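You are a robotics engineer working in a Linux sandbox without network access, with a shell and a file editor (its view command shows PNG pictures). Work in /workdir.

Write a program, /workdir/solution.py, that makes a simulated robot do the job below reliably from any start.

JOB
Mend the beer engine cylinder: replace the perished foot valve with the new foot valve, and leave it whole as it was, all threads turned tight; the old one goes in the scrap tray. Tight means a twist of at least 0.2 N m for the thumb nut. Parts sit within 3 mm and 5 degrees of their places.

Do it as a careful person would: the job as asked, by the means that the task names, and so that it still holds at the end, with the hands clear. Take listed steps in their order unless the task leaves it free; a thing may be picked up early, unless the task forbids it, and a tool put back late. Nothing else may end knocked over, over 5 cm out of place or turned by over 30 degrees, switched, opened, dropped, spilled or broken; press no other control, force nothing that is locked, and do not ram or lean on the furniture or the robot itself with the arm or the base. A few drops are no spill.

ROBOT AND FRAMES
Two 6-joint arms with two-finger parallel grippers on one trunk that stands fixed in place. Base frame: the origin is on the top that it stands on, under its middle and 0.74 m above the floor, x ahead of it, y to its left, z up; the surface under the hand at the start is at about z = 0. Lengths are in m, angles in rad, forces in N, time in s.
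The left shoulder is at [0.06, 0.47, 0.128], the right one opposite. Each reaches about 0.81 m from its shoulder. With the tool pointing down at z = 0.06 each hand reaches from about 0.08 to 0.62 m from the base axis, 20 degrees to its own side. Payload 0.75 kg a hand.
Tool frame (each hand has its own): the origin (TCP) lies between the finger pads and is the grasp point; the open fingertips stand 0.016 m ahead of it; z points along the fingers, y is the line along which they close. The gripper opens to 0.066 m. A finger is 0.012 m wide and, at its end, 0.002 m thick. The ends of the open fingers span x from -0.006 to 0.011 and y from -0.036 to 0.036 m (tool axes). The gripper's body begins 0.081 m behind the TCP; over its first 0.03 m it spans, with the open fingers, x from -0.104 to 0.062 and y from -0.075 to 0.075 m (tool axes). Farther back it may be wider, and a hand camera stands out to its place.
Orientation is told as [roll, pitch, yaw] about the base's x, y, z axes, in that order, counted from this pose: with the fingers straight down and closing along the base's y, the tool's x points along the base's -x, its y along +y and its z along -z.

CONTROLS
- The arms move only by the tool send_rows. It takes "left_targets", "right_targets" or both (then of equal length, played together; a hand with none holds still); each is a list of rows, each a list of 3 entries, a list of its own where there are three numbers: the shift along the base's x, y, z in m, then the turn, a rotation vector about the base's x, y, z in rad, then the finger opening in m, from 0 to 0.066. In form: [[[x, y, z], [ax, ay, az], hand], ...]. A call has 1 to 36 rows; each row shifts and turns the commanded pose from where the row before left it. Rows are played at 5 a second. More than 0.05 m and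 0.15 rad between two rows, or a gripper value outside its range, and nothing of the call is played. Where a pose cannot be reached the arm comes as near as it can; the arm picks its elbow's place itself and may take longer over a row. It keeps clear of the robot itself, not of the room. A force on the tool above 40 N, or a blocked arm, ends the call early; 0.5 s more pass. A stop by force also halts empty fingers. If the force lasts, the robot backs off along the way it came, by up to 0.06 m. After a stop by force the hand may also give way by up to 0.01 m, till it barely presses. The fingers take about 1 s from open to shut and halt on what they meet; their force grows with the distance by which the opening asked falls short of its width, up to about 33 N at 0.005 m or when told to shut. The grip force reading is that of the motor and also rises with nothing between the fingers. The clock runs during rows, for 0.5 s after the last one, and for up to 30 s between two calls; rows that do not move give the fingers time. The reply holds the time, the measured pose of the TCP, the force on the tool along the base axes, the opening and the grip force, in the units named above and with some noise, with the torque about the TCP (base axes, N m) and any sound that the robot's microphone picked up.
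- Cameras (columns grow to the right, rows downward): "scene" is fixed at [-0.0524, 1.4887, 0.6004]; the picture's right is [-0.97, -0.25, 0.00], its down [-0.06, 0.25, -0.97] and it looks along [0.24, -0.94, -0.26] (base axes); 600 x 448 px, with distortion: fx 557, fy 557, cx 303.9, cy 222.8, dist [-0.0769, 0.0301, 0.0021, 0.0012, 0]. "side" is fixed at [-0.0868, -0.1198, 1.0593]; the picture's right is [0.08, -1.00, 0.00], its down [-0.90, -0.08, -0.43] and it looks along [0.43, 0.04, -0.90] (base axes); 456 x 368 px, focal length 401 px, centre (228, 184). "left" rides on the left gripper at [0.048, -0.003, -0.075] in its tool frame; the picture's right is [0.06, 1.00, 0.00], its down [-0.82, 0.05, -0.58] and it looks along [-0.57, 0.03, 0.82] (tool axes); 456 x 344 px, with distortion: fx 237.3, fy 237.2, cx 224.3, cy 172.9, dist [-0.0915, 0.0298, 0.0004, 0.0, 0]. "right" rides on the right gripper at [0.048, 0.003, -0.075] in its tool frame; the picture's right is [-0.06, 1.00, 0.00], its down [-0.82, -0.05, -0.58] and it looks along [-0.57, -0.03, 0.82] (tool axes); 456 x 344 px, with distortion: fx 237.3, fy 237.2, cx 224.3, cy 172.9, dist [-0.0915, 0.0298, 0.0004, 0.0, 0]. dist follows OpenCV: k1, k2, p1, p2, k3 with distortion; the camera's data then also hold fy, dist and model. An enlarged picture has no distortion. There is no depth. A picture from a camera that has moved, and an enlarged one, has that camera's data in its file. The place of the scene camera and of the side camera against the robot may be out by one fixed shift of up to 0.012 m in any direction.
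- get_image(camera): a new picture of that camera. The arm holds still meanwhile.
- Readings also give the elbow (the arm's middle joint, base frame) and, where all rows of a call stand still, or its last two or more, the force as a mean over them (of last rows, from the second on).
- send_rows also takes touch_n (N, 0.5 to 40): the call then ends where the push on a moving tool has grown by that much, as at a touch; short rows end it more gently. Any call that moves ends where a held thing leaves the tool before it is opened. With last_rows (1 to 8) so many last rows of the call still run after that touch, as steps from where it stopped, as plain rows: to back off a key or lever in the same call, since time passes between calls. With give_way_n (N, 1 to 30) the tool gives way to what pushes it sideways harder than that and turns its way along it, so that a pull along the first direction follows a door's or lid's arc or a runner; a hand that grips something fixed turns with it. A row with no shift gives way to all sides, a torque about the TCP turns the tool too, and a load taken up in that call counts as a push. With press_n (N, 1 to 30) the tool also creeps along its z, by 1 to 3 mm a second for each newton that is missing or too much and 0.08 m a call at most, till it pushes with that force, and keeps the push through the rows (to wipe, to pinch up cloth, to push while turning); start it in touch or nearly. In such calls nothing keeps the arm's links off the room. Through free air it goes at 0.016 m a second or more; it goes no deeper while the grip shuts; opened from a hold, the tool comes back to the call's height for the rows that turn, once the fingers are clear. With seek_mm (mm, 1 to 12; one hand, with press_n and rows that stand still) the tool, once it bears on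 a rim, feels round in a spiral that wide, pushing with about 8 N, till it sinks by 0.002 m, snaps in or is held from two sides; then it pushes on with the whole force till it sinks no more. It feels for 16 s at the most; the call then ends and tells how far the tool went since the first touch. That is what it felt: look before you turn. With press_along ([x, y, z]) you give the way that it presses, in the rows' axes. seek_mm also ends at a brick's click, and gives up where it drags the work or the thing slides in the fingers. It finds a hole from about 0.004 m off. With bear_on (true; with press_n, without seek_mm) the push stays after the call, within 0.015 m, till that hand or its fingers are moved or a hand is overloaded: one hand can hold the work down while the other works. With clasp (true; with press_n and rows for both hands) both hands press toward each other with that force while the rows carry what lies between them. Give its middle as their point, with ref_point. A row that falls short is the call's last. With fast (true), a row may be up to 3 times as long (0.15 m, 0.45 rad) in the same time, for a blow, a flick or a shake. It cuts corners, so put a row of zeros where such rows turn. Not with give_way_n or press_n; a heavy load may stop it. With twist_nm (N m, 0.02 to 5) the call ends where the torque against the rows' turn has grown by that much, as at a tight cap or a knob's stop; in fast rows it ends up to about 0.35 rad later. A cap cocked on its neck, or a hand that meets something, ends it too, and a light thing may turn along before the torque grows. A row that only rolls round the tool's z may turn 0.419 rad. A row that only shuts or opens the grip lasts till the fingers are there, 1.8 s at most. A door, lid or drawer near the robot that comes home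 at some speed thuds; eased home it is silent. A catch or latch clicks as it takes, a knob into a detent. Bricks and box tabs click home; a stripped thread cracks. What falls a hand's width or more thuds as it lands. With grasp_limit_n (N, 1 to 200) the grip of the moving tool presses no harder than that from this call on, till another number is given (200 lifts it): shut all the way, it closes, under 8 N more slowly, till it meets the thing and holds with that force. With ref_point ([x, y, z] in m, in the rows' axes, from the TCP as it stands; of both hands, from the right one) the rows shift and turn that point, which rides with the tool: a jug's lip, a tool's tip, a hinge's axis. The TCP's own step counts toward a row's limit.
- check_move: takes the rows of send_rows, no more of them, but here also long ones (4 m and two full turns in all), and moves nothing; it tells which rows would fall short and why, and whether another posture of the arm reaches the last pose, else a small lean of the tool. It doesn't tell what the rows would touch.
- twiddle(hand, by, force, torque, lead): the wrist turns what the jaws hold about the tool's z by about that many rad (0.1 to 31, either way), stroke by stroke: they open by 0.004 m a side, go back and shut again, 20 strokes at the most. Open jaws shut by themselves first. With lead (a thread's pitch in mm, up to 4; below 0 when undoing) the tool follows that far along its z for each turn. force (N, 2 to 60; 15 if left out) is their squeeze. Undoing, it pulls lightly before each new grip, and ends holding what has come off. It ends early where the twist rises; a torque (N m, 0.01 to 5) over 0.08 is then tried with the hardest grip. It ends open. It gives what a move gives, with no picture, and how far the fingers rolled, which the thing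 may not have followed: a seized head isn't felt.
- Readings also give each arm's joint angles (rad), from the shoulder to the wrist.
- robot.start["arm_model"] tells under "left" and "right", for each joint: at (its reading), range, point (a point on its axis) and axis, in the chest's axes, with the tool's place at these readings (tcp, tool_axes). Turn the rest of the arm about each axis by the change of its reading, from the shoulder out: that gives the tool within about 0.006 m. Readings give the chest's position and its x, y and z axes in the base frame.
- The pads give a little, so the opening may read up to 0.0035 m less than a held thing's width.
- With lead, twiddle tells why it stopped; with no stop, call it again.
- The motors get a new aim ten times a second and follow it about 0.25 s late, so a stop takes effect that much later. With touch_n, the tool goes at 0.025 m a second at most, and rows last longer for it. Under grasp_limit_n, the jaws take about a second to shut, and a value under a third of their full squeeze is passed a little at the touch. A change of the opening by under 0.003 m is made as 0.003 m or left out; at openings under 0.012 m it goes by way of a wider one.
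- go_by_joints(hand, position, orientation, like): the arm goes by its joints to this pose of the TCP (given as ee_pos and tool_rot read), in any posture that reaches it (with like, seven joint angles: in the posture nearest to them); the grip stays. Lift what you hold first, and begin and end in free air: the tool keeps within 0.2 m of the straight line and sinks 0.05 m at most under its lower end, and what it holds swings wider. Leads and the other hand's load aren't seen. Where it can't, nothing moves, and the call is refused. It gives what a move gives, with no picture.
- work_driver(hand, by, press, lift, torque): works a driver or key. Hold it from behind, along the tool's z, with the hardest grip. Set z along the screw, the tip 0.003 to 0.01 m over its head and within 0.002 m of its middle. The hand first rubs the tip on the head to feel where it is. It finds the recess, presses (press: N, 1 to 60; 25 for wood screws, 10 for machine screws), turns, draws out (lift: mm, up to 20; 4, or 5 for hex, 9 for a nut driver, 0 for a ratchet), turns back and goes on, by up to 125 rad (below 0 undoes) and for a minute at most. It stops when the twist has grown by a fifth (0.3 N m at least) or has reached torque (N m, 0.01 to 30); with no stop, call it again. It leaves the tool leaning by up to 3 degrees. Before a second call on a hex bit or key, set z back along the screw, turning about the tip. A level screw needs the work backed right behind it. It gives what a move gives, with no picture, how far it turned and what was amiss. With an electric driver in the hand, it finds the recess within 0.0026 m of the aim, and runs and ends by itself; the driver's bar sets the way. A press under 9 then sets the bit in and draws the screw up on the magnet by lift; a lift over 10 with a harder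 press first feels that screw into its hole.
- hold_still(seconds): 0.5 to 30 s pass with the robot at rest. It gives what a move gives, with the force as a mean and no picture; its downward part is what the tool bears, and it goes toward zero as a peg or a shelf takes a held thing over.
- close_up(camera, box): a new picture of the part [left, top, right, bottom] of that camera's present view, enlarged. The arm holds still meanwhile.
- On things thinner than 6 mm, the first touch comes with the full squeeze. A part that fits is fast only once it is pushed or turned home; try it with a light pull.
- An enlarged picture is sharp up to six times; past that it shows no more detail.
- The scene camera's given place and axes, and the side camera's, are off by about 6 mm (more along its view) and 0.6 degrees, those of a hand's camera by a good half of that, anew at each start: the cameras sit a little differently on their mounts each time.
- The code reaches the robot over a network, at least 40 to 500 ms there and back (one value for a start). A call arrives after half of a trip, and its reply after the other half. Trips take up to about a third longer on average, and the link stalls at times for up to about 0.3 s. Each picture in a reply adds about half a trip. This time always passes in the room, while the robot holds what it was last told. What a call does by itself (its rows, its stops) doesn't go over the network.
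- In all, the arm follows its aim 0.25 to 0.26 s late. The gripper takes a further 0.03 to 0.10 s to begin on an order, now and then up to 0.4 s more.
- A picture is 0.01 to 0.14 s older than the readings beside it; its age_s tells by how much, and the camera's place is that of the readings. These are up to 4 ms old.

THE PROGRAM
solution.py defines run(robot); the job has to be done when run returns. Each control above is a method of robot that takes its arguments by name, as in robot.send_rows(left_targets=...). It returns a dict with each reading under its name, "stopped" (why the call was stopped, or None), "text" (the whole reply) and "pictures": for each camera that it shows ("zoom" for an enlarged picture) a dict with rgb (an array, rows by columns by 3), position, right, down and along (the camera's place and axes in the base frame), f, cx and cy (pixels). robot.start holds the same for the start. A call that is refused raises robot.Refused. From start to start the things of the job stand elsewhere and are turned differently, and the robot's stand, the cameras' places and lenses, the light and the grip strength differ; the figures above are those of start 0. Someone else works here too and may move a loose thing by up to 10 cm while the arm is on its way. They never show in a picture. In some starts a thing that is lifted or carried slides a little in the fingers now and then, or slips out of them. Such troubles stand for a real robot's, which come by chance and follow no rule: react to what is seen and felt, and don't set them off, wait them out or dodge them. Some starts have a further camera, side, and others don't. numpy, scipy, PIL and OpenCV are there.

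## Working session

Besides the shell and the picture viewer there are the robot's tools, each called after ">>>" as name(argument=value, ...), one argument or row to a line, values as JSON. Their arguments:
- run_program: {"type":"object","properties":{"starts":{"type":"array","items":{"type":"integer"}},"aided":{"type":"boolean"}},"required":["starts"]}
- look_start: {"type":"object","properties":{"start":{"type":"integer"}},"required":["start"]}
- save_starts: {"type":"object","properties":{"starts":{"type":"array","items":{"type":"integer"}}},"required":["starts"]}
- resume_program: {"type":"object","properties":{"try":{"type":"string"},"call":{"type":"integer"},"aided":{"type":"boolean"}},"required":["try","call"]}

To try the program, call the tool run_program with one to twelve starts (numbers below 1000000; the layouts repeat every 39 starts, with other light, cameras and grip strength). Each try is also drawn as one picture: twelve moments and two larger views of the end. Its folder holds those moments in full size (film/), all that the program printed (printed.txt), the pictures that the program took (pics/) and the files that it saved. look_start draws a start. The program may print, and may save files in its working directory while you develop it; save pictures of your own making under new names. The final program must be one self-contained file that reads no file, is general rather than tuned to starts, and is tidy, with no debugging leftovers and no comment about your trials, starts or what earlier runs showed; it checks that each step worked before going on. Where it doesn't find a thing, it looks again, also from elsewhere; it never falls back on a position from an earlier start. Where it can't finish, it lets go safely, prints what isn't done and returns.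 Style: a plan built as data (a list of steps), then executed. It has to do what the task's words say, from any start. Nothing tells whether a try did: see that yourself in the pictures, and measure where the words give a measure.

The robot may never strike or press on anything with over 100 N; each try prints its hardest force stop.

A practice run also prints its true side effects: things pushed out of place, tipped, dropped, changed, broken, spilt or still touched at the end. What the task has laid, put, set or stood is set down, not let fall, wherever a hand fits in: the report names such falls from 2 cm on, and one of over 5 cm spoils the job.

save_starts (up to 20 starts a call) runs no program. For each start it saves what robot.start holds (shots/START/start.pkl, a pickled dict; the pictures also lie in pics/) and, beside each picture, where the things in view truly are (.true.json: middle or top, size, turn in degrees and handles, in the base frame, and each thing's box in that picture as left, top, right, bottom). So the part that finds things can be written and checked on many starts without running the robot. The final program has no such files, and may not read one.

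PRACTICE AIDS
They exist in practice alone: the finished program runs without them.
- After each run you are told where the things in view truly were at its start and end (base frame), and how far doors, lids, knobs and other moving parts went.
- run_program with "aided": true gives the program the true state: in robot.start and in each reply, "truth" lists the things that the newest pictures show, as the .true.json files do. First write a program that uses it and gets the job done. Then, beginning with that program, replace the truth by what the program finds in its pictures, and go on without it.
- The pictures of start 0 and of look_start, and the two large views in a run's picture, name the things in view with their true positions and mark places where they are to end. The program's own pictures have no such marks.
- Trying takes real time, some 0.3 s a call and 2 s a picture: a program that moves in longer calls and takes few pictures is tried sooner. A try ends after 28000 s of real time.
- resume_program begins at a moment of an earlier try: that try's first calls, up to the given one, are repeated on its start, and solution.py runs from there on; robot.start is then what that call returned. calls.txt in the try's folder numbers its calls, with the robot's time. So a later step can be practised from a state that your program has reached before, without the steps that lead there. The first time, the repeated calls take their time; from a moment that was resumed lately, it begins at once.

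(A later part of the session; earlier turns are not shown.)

```bash
cd /workdir && wc -l src/*.py && cat src/a_geom.py src/b_view.py src/c_parts.py
```

```text
  272 src/a_geom.py
  221 src/b_view.py
  210 src/c_parts.py
  345 src/d_arm.py
  114 src/e_bench.py
  147 src/f_hand.py
  231 src/g_sight.py
  445 src/h_work.py
   52 src/i_plan.py
 2037 total
"""Replaces the foot valve of a beer engine cylinder, with the left arm and the camera on its hand."""

from copy import copy
from dataclasses import dataclass
from functools import cached_property, lru_cache
from itertools import product
from typing import NamedTuple

import cv2
import numpy as np
from scipy.spatial import ConvexHull
from scipy.spatial.transform import Rotation


class Trouble(Exception):
    """A step did not work."""


# ---------------------------------------------------------------- poses

UP = np.array([0.0, 0.0, 1.0])
TOOL_DOWN = np.diag([-1.0, 1.0, -1.0])
DEG = np.pi / 180


def rot(vector):
    return Rotation.from_rotvec(vector).as_matrix()


def rotvec(matrix):
    return Rotation.from_matrix(matrix[:3, :3]).as_rotvec()


def pose(place=(0, 0, 0), axes=None):
    out = np.eye(4)
    out[:3, 3] = place
    if axes is not None:
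        out[:3, :3] = axes
    return out


def inv(T):
    return pose(-T[:3, :3].T @ T[:3, 3], T[:3, :3].T)


def apply(T, points):
    return np.asarray(points) @ T[:3, :3].T + T[:3, 3]


def unit(v):
    return v / np.maximum(np.linalg.norm(v, axis=-1, keepdims=True), 1e-12)


def wrap(angle):
    return (angle + np.pi) % (2 * np.pi) - np.pi


def standing(x, y, z=0.0, yaw=0.0):
    return pose((x, y, z), rot(UP * yaw))


def spin(angle):
    return standing(0, 0, 0, angle)


def pitched(angle):
    return pose(axes=rot((0, angle, 0)))


def raised(T, height):
    return pose(UP * height) @ T


def yaw_of(T):
    return np.arctan2(T[1, 0], T[0, 0])


def tilt_of(T):
    return np.arccos(np.clip(T[2, 2], -1, 1))


def nudged(T, step):
    """T shifted by step[:3] and turned by step[3:], both in its own axes."""
    return T @ pose(step[:3], rot(step[3:]))


def step_between(A, B):
    """The shift and turn in A's axes that take A to B."""
    D = inv(A) @ B
    return np.r_[D[:3, 3], rotvec(D)]


def gap_between(A, B):
    """The shift and turn in the outer axes that take A to B."""
    return np.r_[B[:3, 3] - A[:3, 3], rotvec(B[:3, :3] @ A[:3, :3].T)]


def close(A, B, shift, turn):
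    return np.abs(gap_between(A, B) / np.repeat((shift, turn), 3)).max() < 1


def adjoint(T):
    """Maps a small step in T's own axes to one in the outer axes."""
    R = T[:3, :3]
    return np.block([[R, np.cross(T[:3, 3], R.T).T], [np.zeros((3, 3)), R]])


def doubt(T, frame, shifts, turns):
    """The covariance, in T's axes, of shifts along and turns about the axes of another frame."""
    A = adjoint(inv(T) @ frame)
    return A @ np.diag(np.r_[shifts, turns] ** 2) @ A.T


def tool_axes(yaw, lean=(0.0, 0.0)):
    return rot((lean[0], lean[1], 0.0)) @ rot(UP * yaw) @ TOOL_DOWN


def tool_angles(T):
    """The yaw and lean for which tool_axes gives T's axes."""
    across = np.cross(-UP, T[:3, 2])
    lean = unit(across) * np.arctan2(np.linalg.norm(across), -T[2, 2])
    return yaw_of(rot(-lean) @ T[:3, :3] @ TOOL_DOWN), lean[:2]


def between(A, B, turn, shares):
    """Tool poses on the straight way from A to B; of the ways to turn, the one nearest to turn is taken."""
    (yaw0, lean0), (yaw1, lean1) = tool_angles(A), tool_angles(B)
    turn += wrap(yaw1 - yaw0 - turn)
    return [pose(A[:3, 3] + (B[:3, 3] - A[:3, 3]) * s, tool_axes(yaw0 + turn * s, lean0 + (lean1 - lean0) * s))
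            for s in shares]


# ---------------------------------------------------------------- solids


def spaced(a, b, gap):
    return np.linspace(a, b, int(np.linalg.norm(np.subtract(b, a)) / gap) + 2)


def segment(a, b, gap):
    n = max(2, int(np.linalg.norm(b - a) / gap))
    return a + (b - a) * ((np.arange(n) + 0.5) / n)[:, None], np.tile(unit(b - a), (n, 1))


class Round:
    """A cylinder along z; drawn names what shows as edges: top, bottom, sides, and the bore's inner rim."""

    def __init__(self, radius, z0, z1, drawn="tbs", bore=0.0, at=(0.0, 0.0)):
        self.radius, self.z0, self.z1, self.bore = radius, z0, z1, bore
        self.at, self.drawn = np.array(at, float), drawn

    def ring(self, r, z, gap):
        a = np.linspace(0, 2 * np.pi, max(16, int(2 * np.pi * r / gap)), endpoint=False)
        c, s = np.cos(a), np.sin(a)
        return np.c_[self.at[0] + r * c, self.at[1] + r * s, 0 * a + z], np.c_[-s, c, 0 * a]

    def skin(self, gap):
        rings = [(self.radius, z) for z in spaced(self.z0, self.z1, gap)]
        rings += [(r, z) for r in spaced(self.bore, self.radius, gap) for z in (self.z0, self.z1)]
        return np.vstack([self.ring(r, z, gap)[0] for r, z in rings])

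    def edges(self, eye, gap):
        rims = {"t": (self.radius, self.z1), "b": (self.radius, self.z0), "i": (self.bore, self.z1)}
        out = [self.ring(r, z, gap) for key, (r, z) in rims.items() if key in self.drawn]
        to_eye = eye[:2] - self.at
        if "s" in self.drawn and np.hypot(*to_eye) > 1.3 * self.radius:
            for side in (-1, 1):
                a = np.arctan2(to_eye[1], to_eye[0]) + side * np.arccos(self.radius / np.hypot(*to_eye))
                foot = self.at + self.radius * np.array([np.cos(a), np.sin(a)])
                out.append(segment(np.r_[foot, self.z0], np.r_[foot, self.z1], gap))
        return out

    def within(self, radius, start, ray):
        o, d = start[:, :2] - self.at, ray[:, :2]
        a = np.maximum((d * d).sum(1), 1e-14)
        b = (o * d).sum(1) / a
        root = np.sqrt(np.maximum(b * b - ((o * o).sum(1) - radius ** 2) / a, 0))
        return -b - root, -b + root

    def blocks(self, start, ray, inset):
        dz = np.where(np.abs(ray[:, 2]) < 1e-9, 1e-9, ray[:, 2])
        ta, tb = (self.z0 + inset - start[:, 2]) / dz, (self.z1 - inset - start[:, 2]) / dz
        lo, hi = self.within(self.radius - inset, start, ray)
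        lo = np.maximum(np.maximum(lo, np.minimum(ta, tb)), 0)
        hi = np.minimum(np.minimum(hi, np.maximum(ta, tb)), 1)
        hit = hi > lo + 1e-9
        if self.bore:
            a, b = self.within(self.bore + inset, start, ray)
            hit &= (a > lo) | (b < hi)
        return hit


class Convex:
    """The convex hull of some corners; lines are the pairs of corners that show as edges."""

    def __init__(self, corners, lines=()):
        self.corners, self.lines = np.array(corners, float), lines
        hull = ConvexHull(self.corners)
        self.faces, self.planes = hull.simplices, np.unique(hull.equations.round(7), axis=0)

    def skin(self, gap):
        return np.vstack([spaced(p, q, gap) for a, b, c in self.corners[self.faces]
                          for p, q in spaced([a, a], [b, c], gap)])

    def edges(self, eye, gap):
        return [segment(self.corners[a], self.corners[b], gap) for a, b in self.lines]

    def blocks(self, start, ray, inset):
        height = start @ self.planes[:, :3].T + self.planes[:, 3] + inset
        rate = ray @ self.planes[:, :3].T
        rate = np.where(np.abs(rate) < 1e-12, 1e-12, rate)
        t = -height / rate
        return np.where(rate > 0, t, 1).min(1).clip(None, 1) > np.where(rate < 0, t, 0).max(1).clip(0, None)


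class Silhouette(Convex):
    """A convex solid of which only the outline against its background shows."""

    def edges(self, eye, gap):
        middles = self.corners[np.array(self.lines)].mean(1)
        inner = self.blocks(np.tile(eye, (len(middles), 1)), 3 * (middles - eye), 1e-5)
        return [edge for edge, skip in zip(super().edges(eye, gap), inner) if not skip]


class Placed:
    """A solid at a pose, which may also squash it."""

    def __init__(self, solid, T):
        self.solid, self.T, self.back = solid, T, np.linalg.inv(T)

    def skin(self, gap):
        return apply(self.T, self.solid.skin(gap))

    def edges(self, eye, gap):
        return [(apply(self.T, points), tangents @ self.T[:3, :3].T)
                for points, tangents in self.solid.edges(apply(self.back, eye), gap)]

    def blocks(self, start, ray, inset):
        return self.solid.blocks(apply(self.back, start), ray @ self.back[:3, :3].T, inset)


def block(half_x, half_y, z0, z1, drawn="tbs", at=(0.0, 0.0)):
    corners = [(at[0] + sx * half_x, at[1] + sy * half_y, z)
               for z in (z0, z1) for sx, sy in ((1, 1), (-1, 1), (-1, -1), (1, -1))]
    lines = {"b": [(i, (i + 1) % 4) for i in range(4)], "t": [(4 + i, 4 + (i + 1) % 4) for i in range(4)],
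             "s": [(i, i + 4) for i in range(4)]}
    return Convex(corners, [line for key in drawn for line in lines[key]])


def hole(radius, z, at=(0.0, 0.0)):
    return Round(radius, z - 0.0001, z, "t", at=at)


def skin(solids, gap):
    """Points all over some solids, about gap apart."""
    points = np.vstack([solid.skin(gap) for solid in solids])
    points = points[np.argsort(-np.linalg.norm(points - points.mean(0), axis=1))]
    return points[np.unique(np.round(points / (0.7 * gap)), axis=0, return_index=True)[1]]


def hidden(points, eye, bodies, inset=0.00012):
    """Which points lie behind one of the bodies, each a list of solids with its pose."""
    out = np.zeros(len(points), bool)
    for solids, T in bodies:
        back = inv(T)
        start = apply(back, points)
        ray = apply(back, eye) - start
        for solid in solids:
            out |= solid.blocks(start, ray, inset)
    return out


# ---------------------------------------------------------------- pictures


class View:
    """A picture with its lens; places are given in the camera's own axes."""

    def __init__(self, picture):
        self.rgb = np.asarray(picture["rgb"])
        self.height, self.width = self.rgb.shape[:2]
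        self.f = np.array([picture["f"], picture.get("fy", picture["f"])], float)
        self.centre = np.array([picture["cx"], picture["cy"]], float)
        self.dist = np.array(picture.get("dist", np.zeros(5)), float)
        axes = np.array([picture["right"], picture["down"], picture["along"]]).T
        self.told = pose(picture["position"], Rotation.from_matrix(axes).as_matrix())
        self.slopes = {}

    def project(self, points):
        points = np.atleast_2d(points)
        xy = points[..., :2] / np.maximum(points[..., 2:], 1e-3)
        if self.dist.any():
            k1, k2, p1, p2, k3 = self.dist
            x, y = np.clip(xy[..., 0], -3, 3), np.clip(xy[..., 1], -3, 3)
            r = np.minimum(x * x + y * y, 2.5)
            gain = 1 + r * (k1 + r * (k2 + r * k3))
            xy = np.stack([x * gain + 2 * p1 * x * y + p2 * (r + 2 * x * x),
                           y * gain + p1 * (r + 2 * y * y) + 2 * p2 * x * y], -1)
        return xy * self.f + self.centre - 0.5

    def rays(self, pixels):
        xy = (np.atleast_2d(pixels) + 0.5 - self.centre) / self.f
        if self.dist.any():
            xy = cv2.undistortPoints(xy.reshape(-1, 1, 2).astype(float), np.eye(3), self.dist).reshape(-1, 2)
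        return unit(np.c_[xy, np.ones(len(xy))])

    def inside(self, pixels, margin=1):
        return ((pixels >= margin) & (pixels <= (self.width - 1 - margin, self.height - 1 - margin))).all(-1)

    @cached_property
    def tint(self):
        """Each pixel's red and blue against its green, as logarithms, which light and shade leave much the same."""
        level = np.log(cv2.GaussianBlur(self.rgb.astype(np.float32), (0, 0), 1.0) + 6)
        return level[..., ::2] - level[..., 1:2]

    def slope(self, blur):
        """The change of each colour along the columns and the rows, against its brightness nearby."""
        if blur not in self.slopes:
            smooth = cv2.GaussianBlur(self.rgb.astype(np.float32), (0, 0), blur)
            size = 2 * int(2 + 2 * blur) + 1
            level = cv2.blur(cv2.dilate(smooth, np.ones((size, size))), (5, 5)) + 14
            self.slopes[blur] = np.dstack([cv2.Sobel(smooth, cv2.CV_32F, dx, 1 - dx) / level * (blur / 6)
                                           for dx in (1, 0)])
        return self.slopes[blur]

    def contrast(self, pixels, normals, blur):
        """How strong an edge runs through each pixel, across its normal; edges that run otherwise count less."""
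        gx, gy = (sample(self.slope(blur)[..., k:k + 3], pixels) for k in (0, 3))
        nx, ny = normals[..., 0, None], normals[..., 1, None]
        across, along = ((gx * nx + gy * ny) ** 2).sum(-1), ((gy * nx - gx * ny) ** 2).sum(-1)
        return np.sqrt(across) * (across / (across + along + 1e-12)) ** 2

    def likeness(self, wood, tint):
        """How much each pixel has this tint over the wood's; with no tint, how little it looks like bare wood."""
        if tint is not None:
            return np.exp(-((self.tint - wood - tint) ** 2).sum(-1) / (0.33 * np.hypot(*tint)) ** 2).astype(np.float32)
        odd = np.maximum(np.linalg.norm(self.tint - wood, axis=-1) / 0.17, np.linalg.norm(self.slope(1.0), axis=-1) / 0.13)
        return (odd ** 4 / (1 + odd ** 4)).astype(np.float32)

    def tinted(self, wood, tint):
        """A coarse picture of how far each pixel has gone from the wood's tint to this one."""
        level = np.clip((self.tint - wood) @ tint / np.dot(tint, tint), 0.15, 0.6)
        view = copy(self)
        view.rgb = np.dstack([60 + 200 * cv2.resize(level, None, fx=0.375, fy=0.375, interpolation=cv2.INTER_AREA)] * 3)
        view.height, view.width = view.rgb.shape[:2]
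        view.f, view.centre, view.slopes = self.f * 0.375, self.centre * 0.375, {}
        return view

    def covered(self, bodies):
        """Which pixels show one of the bodies."""
        u, v = np.meshgrid(np.arange(1, self.width, 3), np.arange(1, self.height, 3))
        mask = hidden(self.rays(np.c_[u.ravel(), v.ravel()]), np.zeros(3), bodies, -0.002).reshape(u.shape)
        return cv2.resize(mask.astype(np.float32), (self.width, self.height)) > 0


def sample(image, pixels):
    """An image's values at any array of pixels; zero outside it."""
    count, depth = pixels.size // 2, image.shape[2:]
    values = cv2.remap(image, np.resize(np.append(pixels, (0, 0)).astype(np.float32), (count // 512 + 1, 512, 2)), None, cv2.INTER_LINEAR)
    return values.reshape(-1, *depth)[:count].reshape(*pixels.shape[:-1], *depth)


def outline(view, solids, T, others=(), gap_px=4.0):
    """The edge points of a thing at T that the camera can see, with their tangents, in the thing's axes."""
    eye = inv(T)[:3, 3]
    gap = gap_px * max(np.linalg.norm(eye), 0.05) / view.f[0]
    pieces = [piece for solid in solids for piece in solid.edges(eye, gap)]
    points, tangents = (np.vstack([piece[k] for piece in pieces]) for k in (0, 1))
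    seen = apply(T, points)
    keep = (seen[:, 2] > 0.02) & view.inside(view.project(seen))
    keep &= np.linalg.norm(np.cross(unit(points - eye), tangents), axis=1) > np.arange(len(points)) * 0.618 % 1
    points, tangents, seen = points[keep], tangents[keep], seen[keep]
    keep = ~hidden(seen, np.zeros(3), [(solids, T), *others])
    return points[keep], tangents[keep]
< truncated lines 386-439 >
...ls, normals, reach, 1.3 if reach > 3 else 0.8)
        J = leverage(view, points, normals, T)
        off, step = step_between(T, prior), np.zeros(6)
        worth = min(1.0, 60 / len(points)) / 0.5 ** 2
        for width in (reach * 0.7, reach * 0.45, reach * 0.33, reach * 0.33):
            weight = clear * worth / (1 + ((shift - J @ step) / width) ** 2) ** 2
            info = J.T @ (J * weight[:, None])
            step = np.linalg.solve(info + stiff, J.T @ (weight * shift) + stiff @ off)
        T = nudged(T, step)
    met = clear * np.exp(-0.5 * ((shift - J @ step) / 0.8) ** 2)
    shares = np.linalg.eigvals(np.linalg.solve(normals.T @ normals + 0.1 * np.eye(2), (normals.T * met) @ normals))
    return Fit(T, info, met.mean(), shares.real.min(), len(points))


def slide(view, T, pixels, normals, reach, keep):
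    """The best few turns of the camera, by up to reach pixels, that lay a thing's edges on the picture's."""
    grid = np.arange(-np.ceil(reach / 2), np.ceil(reach / 2) + 1) * 2
    shifts = np.stack(np.meshgrid(grid, grid), -1).reshape(-1, 2)
    strength = view.contrast(pixels[:, None] + shifts[None], normals[:, None], 2.0 if reach > 12 else 1.3)
    score = (strength ** 2 / (strength ** 2 + 0.05 ** 2)).mean(0).reshape(len(grid), -1).astype(np.float32)
    tops = np.flatnonzero(score >= cv2.dilate(score, np.ones((5, 5))))
    middle = pixels.mean(0)
    return [pose(axes=rot(np.cross(view.rays(middle)[0], view.rays(middle + shifts[k])[0]))) @ T
            for k in tops[np.argsort(-score.ravel()[tops])][:keep]]


def locate(view, solids, T, spread, others=(), keep=3):
    """Fit a thing that is expected at T, within the covariance spread."""
    points, tangents = outline(view, solids, T, others, 7.0)
    if len(points) < 8:
        return Fit(T, np.zeros((6, 6)))
    pixels, normals = drawn(view, points, tangents, T)
    J = leverage(view, points, normals, T)
    leeway = np.sqrt(np.einsum("ij,jk,ik->i", J, spread, J).max())
    starts = [T] + (slide(view, T, pixels, normals, min(3 * leeway + 2, 70), keep) if leeway > 1.5 else [])
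    reaches = (10, 8, 6, 4, 3, 2, 1.5) if leeway > 8 else (6, 4, 3, 2, 1.5, 1.5)
    fits = [refine(view, solids, start, T, spread, others, reaches) for start in starts]
    stiff = np.linalg.inv(spread)
    return max(fits, key=lambda fit: fit.share - 0.003 * step_between(T, fit.T) @ stiff @ step_between(T, fit.T))


def likely_poses(view, camera, mask, shown, kind, places, keep, hope=lambda places: 1.0):
    """The few places and ways of resting for which a thing's marks best cover a patch of the mask, where it is shown."""
    patch, back, shown = kind.patch or kind.radius, inv(camera), shown.astype(np.float32)
    size = patch * view.f[0] / np.linalg.norm(camera[:3, 3] - places.mean(0))
    mask = cv2.GaussianBlur(mask * shown, (0, 0), 1.2)
    merit = mask - (0.6 * cv2.GaussianBlur(mask, (0, 0), size) if kind.beside is None else 0)
    near = cv2.dilate(merit, np.ones((int(size) + 3,) * 2))
    places = places[sample(near, view.project(apply(back, places + UP * kind.marks[:, 2].mean()))) > 0.15]
    if not len(places):
        return []

    def mean_of(image, points, rest):
        sums = sample(np.dstack([image * shown, shown]), view.project(apply(back, places[:, None] + apply(rest, points))))
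        return sums[..., 0].mean(1) / (0.15 + 0.85 * sums[..., 1].mean(1))

    scores = np.array([mean_of(merit, kind.marks, rest) - (0 if kind.beside is None else mean_of(mask, kind.beside, rest))
                       for rest in kind.rests])
    best, out = scores.max(0) * hope(places), []
    while len(out) < keep and best.max() > 0.04:
        k = best.argmax()
        out.append(pose(places[k]) @ kind.rests[scores[:, k].argmax()])
        best[np.linalg.norm(places - places[k], axis=1) < min(1.5 * patch, 0.04)] = 0
    return out


# ---------------------------------------------------------------- the things, each in its own axes with z from its foot

OPEN, TIP_Z, PADS = 0.066, 0.016, UP * 0.011
ROD_Y, ROD_TOP, PITCH = 0.05, 0.177, 0.001
BLUE, RED, PAPER, BRASS = (-0.46, 0.83), (0.75, 0.15), (-0.15, 0.23), (0.08, -0.66)
TALL, UPRIGHT, MOST_LEAN = 0.09, 12 * DEG, 50 * DEG
ALL_ROUND = tuple(range(0, 360, 15))


@dataclass(eq=False)
class Kind:
    """What a thing looks like: its solids, its tint over the wood's, where that is and isn't, and how it may lie.

    One with an outline is fitted by the border of its tint. A fit has to meet this share of at least count edge points.
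    """

    solids: list
    tint: tuple = None
    tinted: np.ndarray = None
    beside: np.ndarray = None
    patch: float = None
    outline: list = None
    yaws: tuple = (0,)
    tilts: tuple = (0,)
    share: float = 0.34
    count: int = 70

    @cached_property
    def skin(self):
        return skin(self.solids, 0.003)

    @cached_property
    def middle(self):
        return (self.skin.min(0) + self.skin.max(0)) / 2

    @cached_property
    def radius(self):
        return np.hypot(*(self.skin - self.middle)[:, :2].T).max()

    @cached_property
    def marks(self):
        points = skin(self.solids, self.radius / 5) if self.tinted is None else self.tinted
        return points[::len(points) // 60 + 1]

    @property
    def tall(self):
        return 2 * self.middle[2] > TALL

    def depth(self, T):
        """How far the thing at T reaches down into the bench."""
        return -apply(T, self.skin)[:, 2].min()

    def resting(self, T):
        """T, shifted till the thing touches the bench with its middle over the origin."""
        return pose(np.r_[-apply(T, self.middle)[:2], self.depth(T)]) @ T

    @cached_property
    def rests(self):
        return [self.resting(spin(yaw * DEG) @ pitched(tilt * DEG)) for tilt in self.tilts
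                for yaw in (ALL_ROUND[::2 - self.tall] if tilt % 180 else self.yaws)]


@dataclass(eq=False)
class Part(Kind):
    """A loose part of the cylinder.

    The fingertips take it tip above its foot, where it is width wide, with the tool at this yaw and lean and its axis
    aside from the tool's. It goes onto its seat at one of seat_spins; gates gives the heights of its foot at which it
    meets a close fit, and with what. Where it lies, it is taken at the height and width that girth gives, and it may
    be taken by a round knob. Set down at a tilt of up to sway, it rights itself.
    """

    tip: float = 0.0
    width: float = 0.0
    yaw: float = -90
    lean: float = 0.0
    aside: float = 0.002
    spins: tuple = ALL_ROUND
    seat_spins: tuple = (0, 180)
    gates: dict = None
    girth: tuple = None
    knob: tuple = None
    sway: float = 0.0
    soft: bool = False

    def spans(self, T):
        """The ways to pinch it where it is at T, the best first: each is a width, and frames whose y runs across it."""
        height, width = self.girth if tilt_of(T) > UPRIGHT else (self.tip + TIP_Z - PADS[2], self.width)
        lying = np.sin(tilt_of(T)) > 0.25 and self.spins is ALL_ROUND
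        angles = np.arctan2(T[2, 1], T[2, 0]) / DEG + np.arange(-36, 37, 18) if lying else np.add(self.spins, self.yaw) % 180
        spans = [(width, [standing(0, 0, height, angle * DEG) for angle in np.unique(angles)])]
        if self.knob:
            spans.append((self.knob[1], [standing(0, 0, self.knob[0], angle * DEG) for angle in ALL_ROUND[:12]]))
        if lying and not self.tall:
            level = inv(T) @ standing(*apply(T, self.middle), np.arctan2(-T[0, 2], T[1, 2]))
            spans.append((np.ptp(self.skin @ level[:3, 1]), [level @ spin(angle * DEG) for angle in (-20, 0, 20)]))
        return spans

    def perches(self, seat):
        """Poses in which it may be caught at its seat: the upright ones, then the tilted ones."""
        upright = [raised(seat, height) for height in (0, 0.006, 0.012)]
        return upright, [upright[2] @ spin(yaw * DEG) @ pitched(tilt * DEG) @ spin(-yaw * DEG)
                         for tilt in (12, 30, 50) for yaw in ALL_ROUND[::2]]

    def rest_for(self, hold):
        """The most upright pose in which it can be set down from a hold."""
        toward = -hold[2, :3]
        slant = np.arccos(np.clip(toward[2], -1, 1))
        tilt = max(slant - MOST_LEAN, 0.0)
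        if tilt > self.sway * DEG:
            tilt = min(self.tilts, key=lambda tilt: (abs(tilt * DEG - slant) > MOST_LEAN, tilt)) * DEG
        return self.resting(pose(axes=rot(unit(np.cross(toward, UP)) * tilt)))

    @cached_property
    def hold(self):
        """Its pose in the tool's axes when it is gripped."""
        tool = pose(UP * self.tip, tool_axes(self.yaw * DEG)) @ pitched(-self.lean * DEG)
        return inv(tool @ pose((-self.aside, 0, -TIP_Z)))


def rim_of_leaflet(inset):
    """Points on the leaflet's face along its foot and its left edge, so far inside them."""
    corner, slope = np.array([-0.0965, 0.213 - inset, 0]), unit(np.array([0.1485, 0, 0.266]))
    return np.vstack([spaced(corner + slope * inset, corner + way, 0.015) for way in (slope * inset - (0, 0.3, 0), slope * 0.28)])


def tray_outline():
    rim = [(sx * x, sy * y) for sx, sy in ((1, 1), (-1, 1), (-1, -1), (1, -1))
           for x, y in ((0.0548, 0.036), (0.051, 0.0398))[::sx * sy]]
    return Silhouette([(x, y, z) for z in (0.001, 0.0255) for x, y in rim],
                      [(i + a, (i + step) % 8 + b) for i in range(8) for a, b, step in ((0, 0, 1), (8, 8, 1), (0, 8, 0))])


BASE = Kind([block(0.0447, 0.0778, 0, 0.008, "tb"), block(0.034, 0.063, 0.008, 0.034),
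             Round(0.0329, 0.034, 0.0382, "t", bore=0.029), block(0.022, 0.008, 0.012, 0.03, "", (0.056, 0))]
            + [Round(0.003, 0.034, ROD_TOP - 0.001, "s", at=(0, y)) for y in (-ROD_Y, ROD_Y)]
            + [hole(0.0038, 0.0083, (x, y)) for x in (-0.0373, 0.0373) for y in (-0.0702, 0.0702)])
VALVE = dict(solids=[Round(0.0035, 0, 0.016, "bs"), Round(0.014, 0.016, 0.021), Round(0.0065, 0.021, 0.033),
                     Round(0.0055, 0.033, 0.034, "t")],
             tinted=skin([Round(0.014, 0.016, 0.021, bore=0.007)], 0.003), tilts=(0, 57, 90, 122, 180),
             tip=0.024, width=0.013, yaw=-57, lean=2, seat_spins=(0, -66, 114, 180), gates={0.034: "base"},
             girth=(0.0185, 0.028), soft=True)
CAGE = Part([Round(0.028, 0, 0.0058, "tb"), Round(0.0242, 0.0058, 0.0107, "tb"), Round(0.0196, 0.0107, 0.0246),
             Round(0.018, 0.0246, 0.026, "t")],
            tilts=(0, 114, 180), tip=0.016, width=0.039, yaw=-57, lean=2, seat_spins=(0, -66, 114, 180),
            gates={0.052: "base", 0.038: "base"}, girth=(0.003, 0.056), sway=25)
BARREL = Part([Round(0.028, 0, 0.115, "tbsi", bore=0.025)], tilts=(0, 90),
              tip=0.086, width=0.056, gates={0.045: "cage"}, girth=(0.062, 0.056), sway=5)
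PISTON = Part([Round(0.0245, 0, 0.0076), Round(0.0245, 0.0076, 0.0164, "ts"), Round(0.0245, 0.0164, 0.0227, "ts"),
               Round(0.005, 0.0227, 0.1507, "s"), Round(0.0036, 0.1507, 0.152, "t")],
              tilts=(0, 98), tip=0.106, width=0.01, lean=5, gates={0.155: "barrel"}, girth=(0.04, 0.01), sway=12)
COVER = Part([Round(0.024, 0, 0.006, ""), block(0.029, 0.063, 0.006, 0.016),
              Round(0.0126, 0.016, 0.032, "tsi", bore=0.0058)]
             + [hole(0.0038, 0.016, (0, y)) for y in (-ROD_Y, ROD_Y)]
             + [Round(0.0047, 0.016, 0.02, "t", at=(x, 0)) for x in (-0.0206, 0.0206)],
             yaws=ALL_ROUND[:12], tip=0.007, width=0.058, spins=(0, 180),
             gates={0.212: "piston", 0.171: "base", 0.155: "base"}, girth=(0.011, 0.058), knob=(0.027, 0.025))
NUT = Part([Round(0.007, 0, 0.004), hole(0.0045, 0), Round(0.0125, 0.004, 0.014, "tbsi", bore=0.0036)],
           tilts=(0, 90, 180), tip=0.0035, width=0.024, aside=0.0005, gates={ROD_TOP: "base"}, girth=(0.009, 0.024), sway=15)

KINDS = {
    "base": BASE, "old valve": Part(**VALVE), "new valve": Part(tint=BLUE, **VALVE), "cage": CAGE, "barrel": BARREL,
    "piston": PISTON, "cover": COVER, "left nut": NUT, "right nut": NUT,
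    "tray": Kind([block(0.052, 0.037, 0, 0.004)] + [block(0.0015, 0.038, 0, 0.026, at=(x, 0)) for x in (-0.0535, 0.0535)]
                 + [block(0.053, 0.0015, 0, 0.026, at=(0, y)) for y in (-0.0385, 0.0385)],
                 RED, outline=[tray_outline()], yaws=ALL_ROUND[:12], share=0.38, count=32),
    "rack": Kind([block(0.02, 0.05, 0, 0.024)] + [hole(0.0043, 0.024, (0, y)) for y in (-0.025, 0.025)],
                 beside=Round(0.075, 0, 0).ring(0.075, 0.01, 0.02)[0] * (0.7, 1, 1), yaws=ALL_ROUND[:12], share=0.38),
    "leaflet": Kind([Convex([(x, y, z) for y in (-0.213, 0.213) for x, z in ((-0.0965, 0), (0.052, 0.266), (0.0965, 0))],
                            [(0, 3), (3, 4), (1, 4)])],
                    PAPER, rim_of_leaflet(0.012), rim_of_leaflet(-0.012), yaws=range(-24, 25, 4), share=0.46, count=30),
    "arm's foot": Kind([Round(0.115, 0, 0.025), Round(0.07, 0.025, 0.1)]),
    "mast": Kind([Round(0.055, 0, 0.07), Round(0.025, 0.07, 0.6)]),
}
SEATS = {
    "old valve": standing(0, 0, 0.018), "new valve": standing(0, 0, 0.018), "cage": standing(0, 0, 0.034),
    "barrel": standing(0, 0, 0.04), "piston": standing(0, 0, 0.06), "cover": standing(0, 0, 0.149),
    "left nut": standing(0, ROD_Y, 0.165), "right nut": standing(0, -ROD_Y, 0.165),
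}
OUTSIDE = ["barrel", "piston", "cover", "left nut", "right nut"]
CYLINDER = Kind(BASE.solids + [Placed(solid, SEATS[name]) for name in OUTSIDE for solid in KINDS[name].solids], BRASS,
                skin([Round(0.011, 0.175, 0.179, at=(0, y)) for y in (-ROD_Y, 0, ROD_Y)], 0.003),
                patch=0.011, yaws=range(-90, 90, 10))


def wide_for(width):
    """The opening at which the fingers pass over a thing."""
    return min(max(width + 0.018, 0.04), OPEN)


def fingers(opening, margin=0.0):
    """Both fingers in the tool's axes; with a margin, a cover for all of them up to the gripper's body."""
    corners = np.array([(x, y, TIP_Z) for y in (-0.0001, 0.0016) for x in (0.0088, -0.0013)]
                       + [(x, y, -0.041) for y in (0.0053, 0.0267) for x in (0.0202, -0.0203)])
    if margin:
        corners = np.vstack([corners, [(x, y, z) for x in (-0.026, 0.024) for y in (0.005, 0.03) for z in (-0.05, -0.07)]])
        corners = corners + margin * np.c_[np.sign(corners[:, 0]), np.tile([-1, -1, 1, 1], 4), np.ones(16)]
    return [Convex((corners + (0, opening / 2, 0)) * (1, side, 1), [(0, 1), (0, 2), (1, 5), (2, 6)]) for side in (-1, 1)]


@lru_cache
def hand_points(opening):
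    """Points all over the fingers, the gripper's body and its cameras, in the tool's axes."""
    plate = [(x, side * y, z) for x, y in ((0.015, 0.076), (-0.0235, 0.076), (-0.0362, 0.015), (0.02, 0.012))
             for side in (-1, 1) for z in (-0.081, -0.11)]
    return skin(fingers(opening, 0.0005) + [
        Convex(plate), block(0.0265, 0.058, -0.125, -0.097), block(0.037, 0.024, -0.15, -0.1, at=(-0.067, 0)),
        block(0.02, 0.016, -0.1, -0.06, at=(0.044, 0)), Round(0.036, -0.225, -0.1)], 0.006)
```

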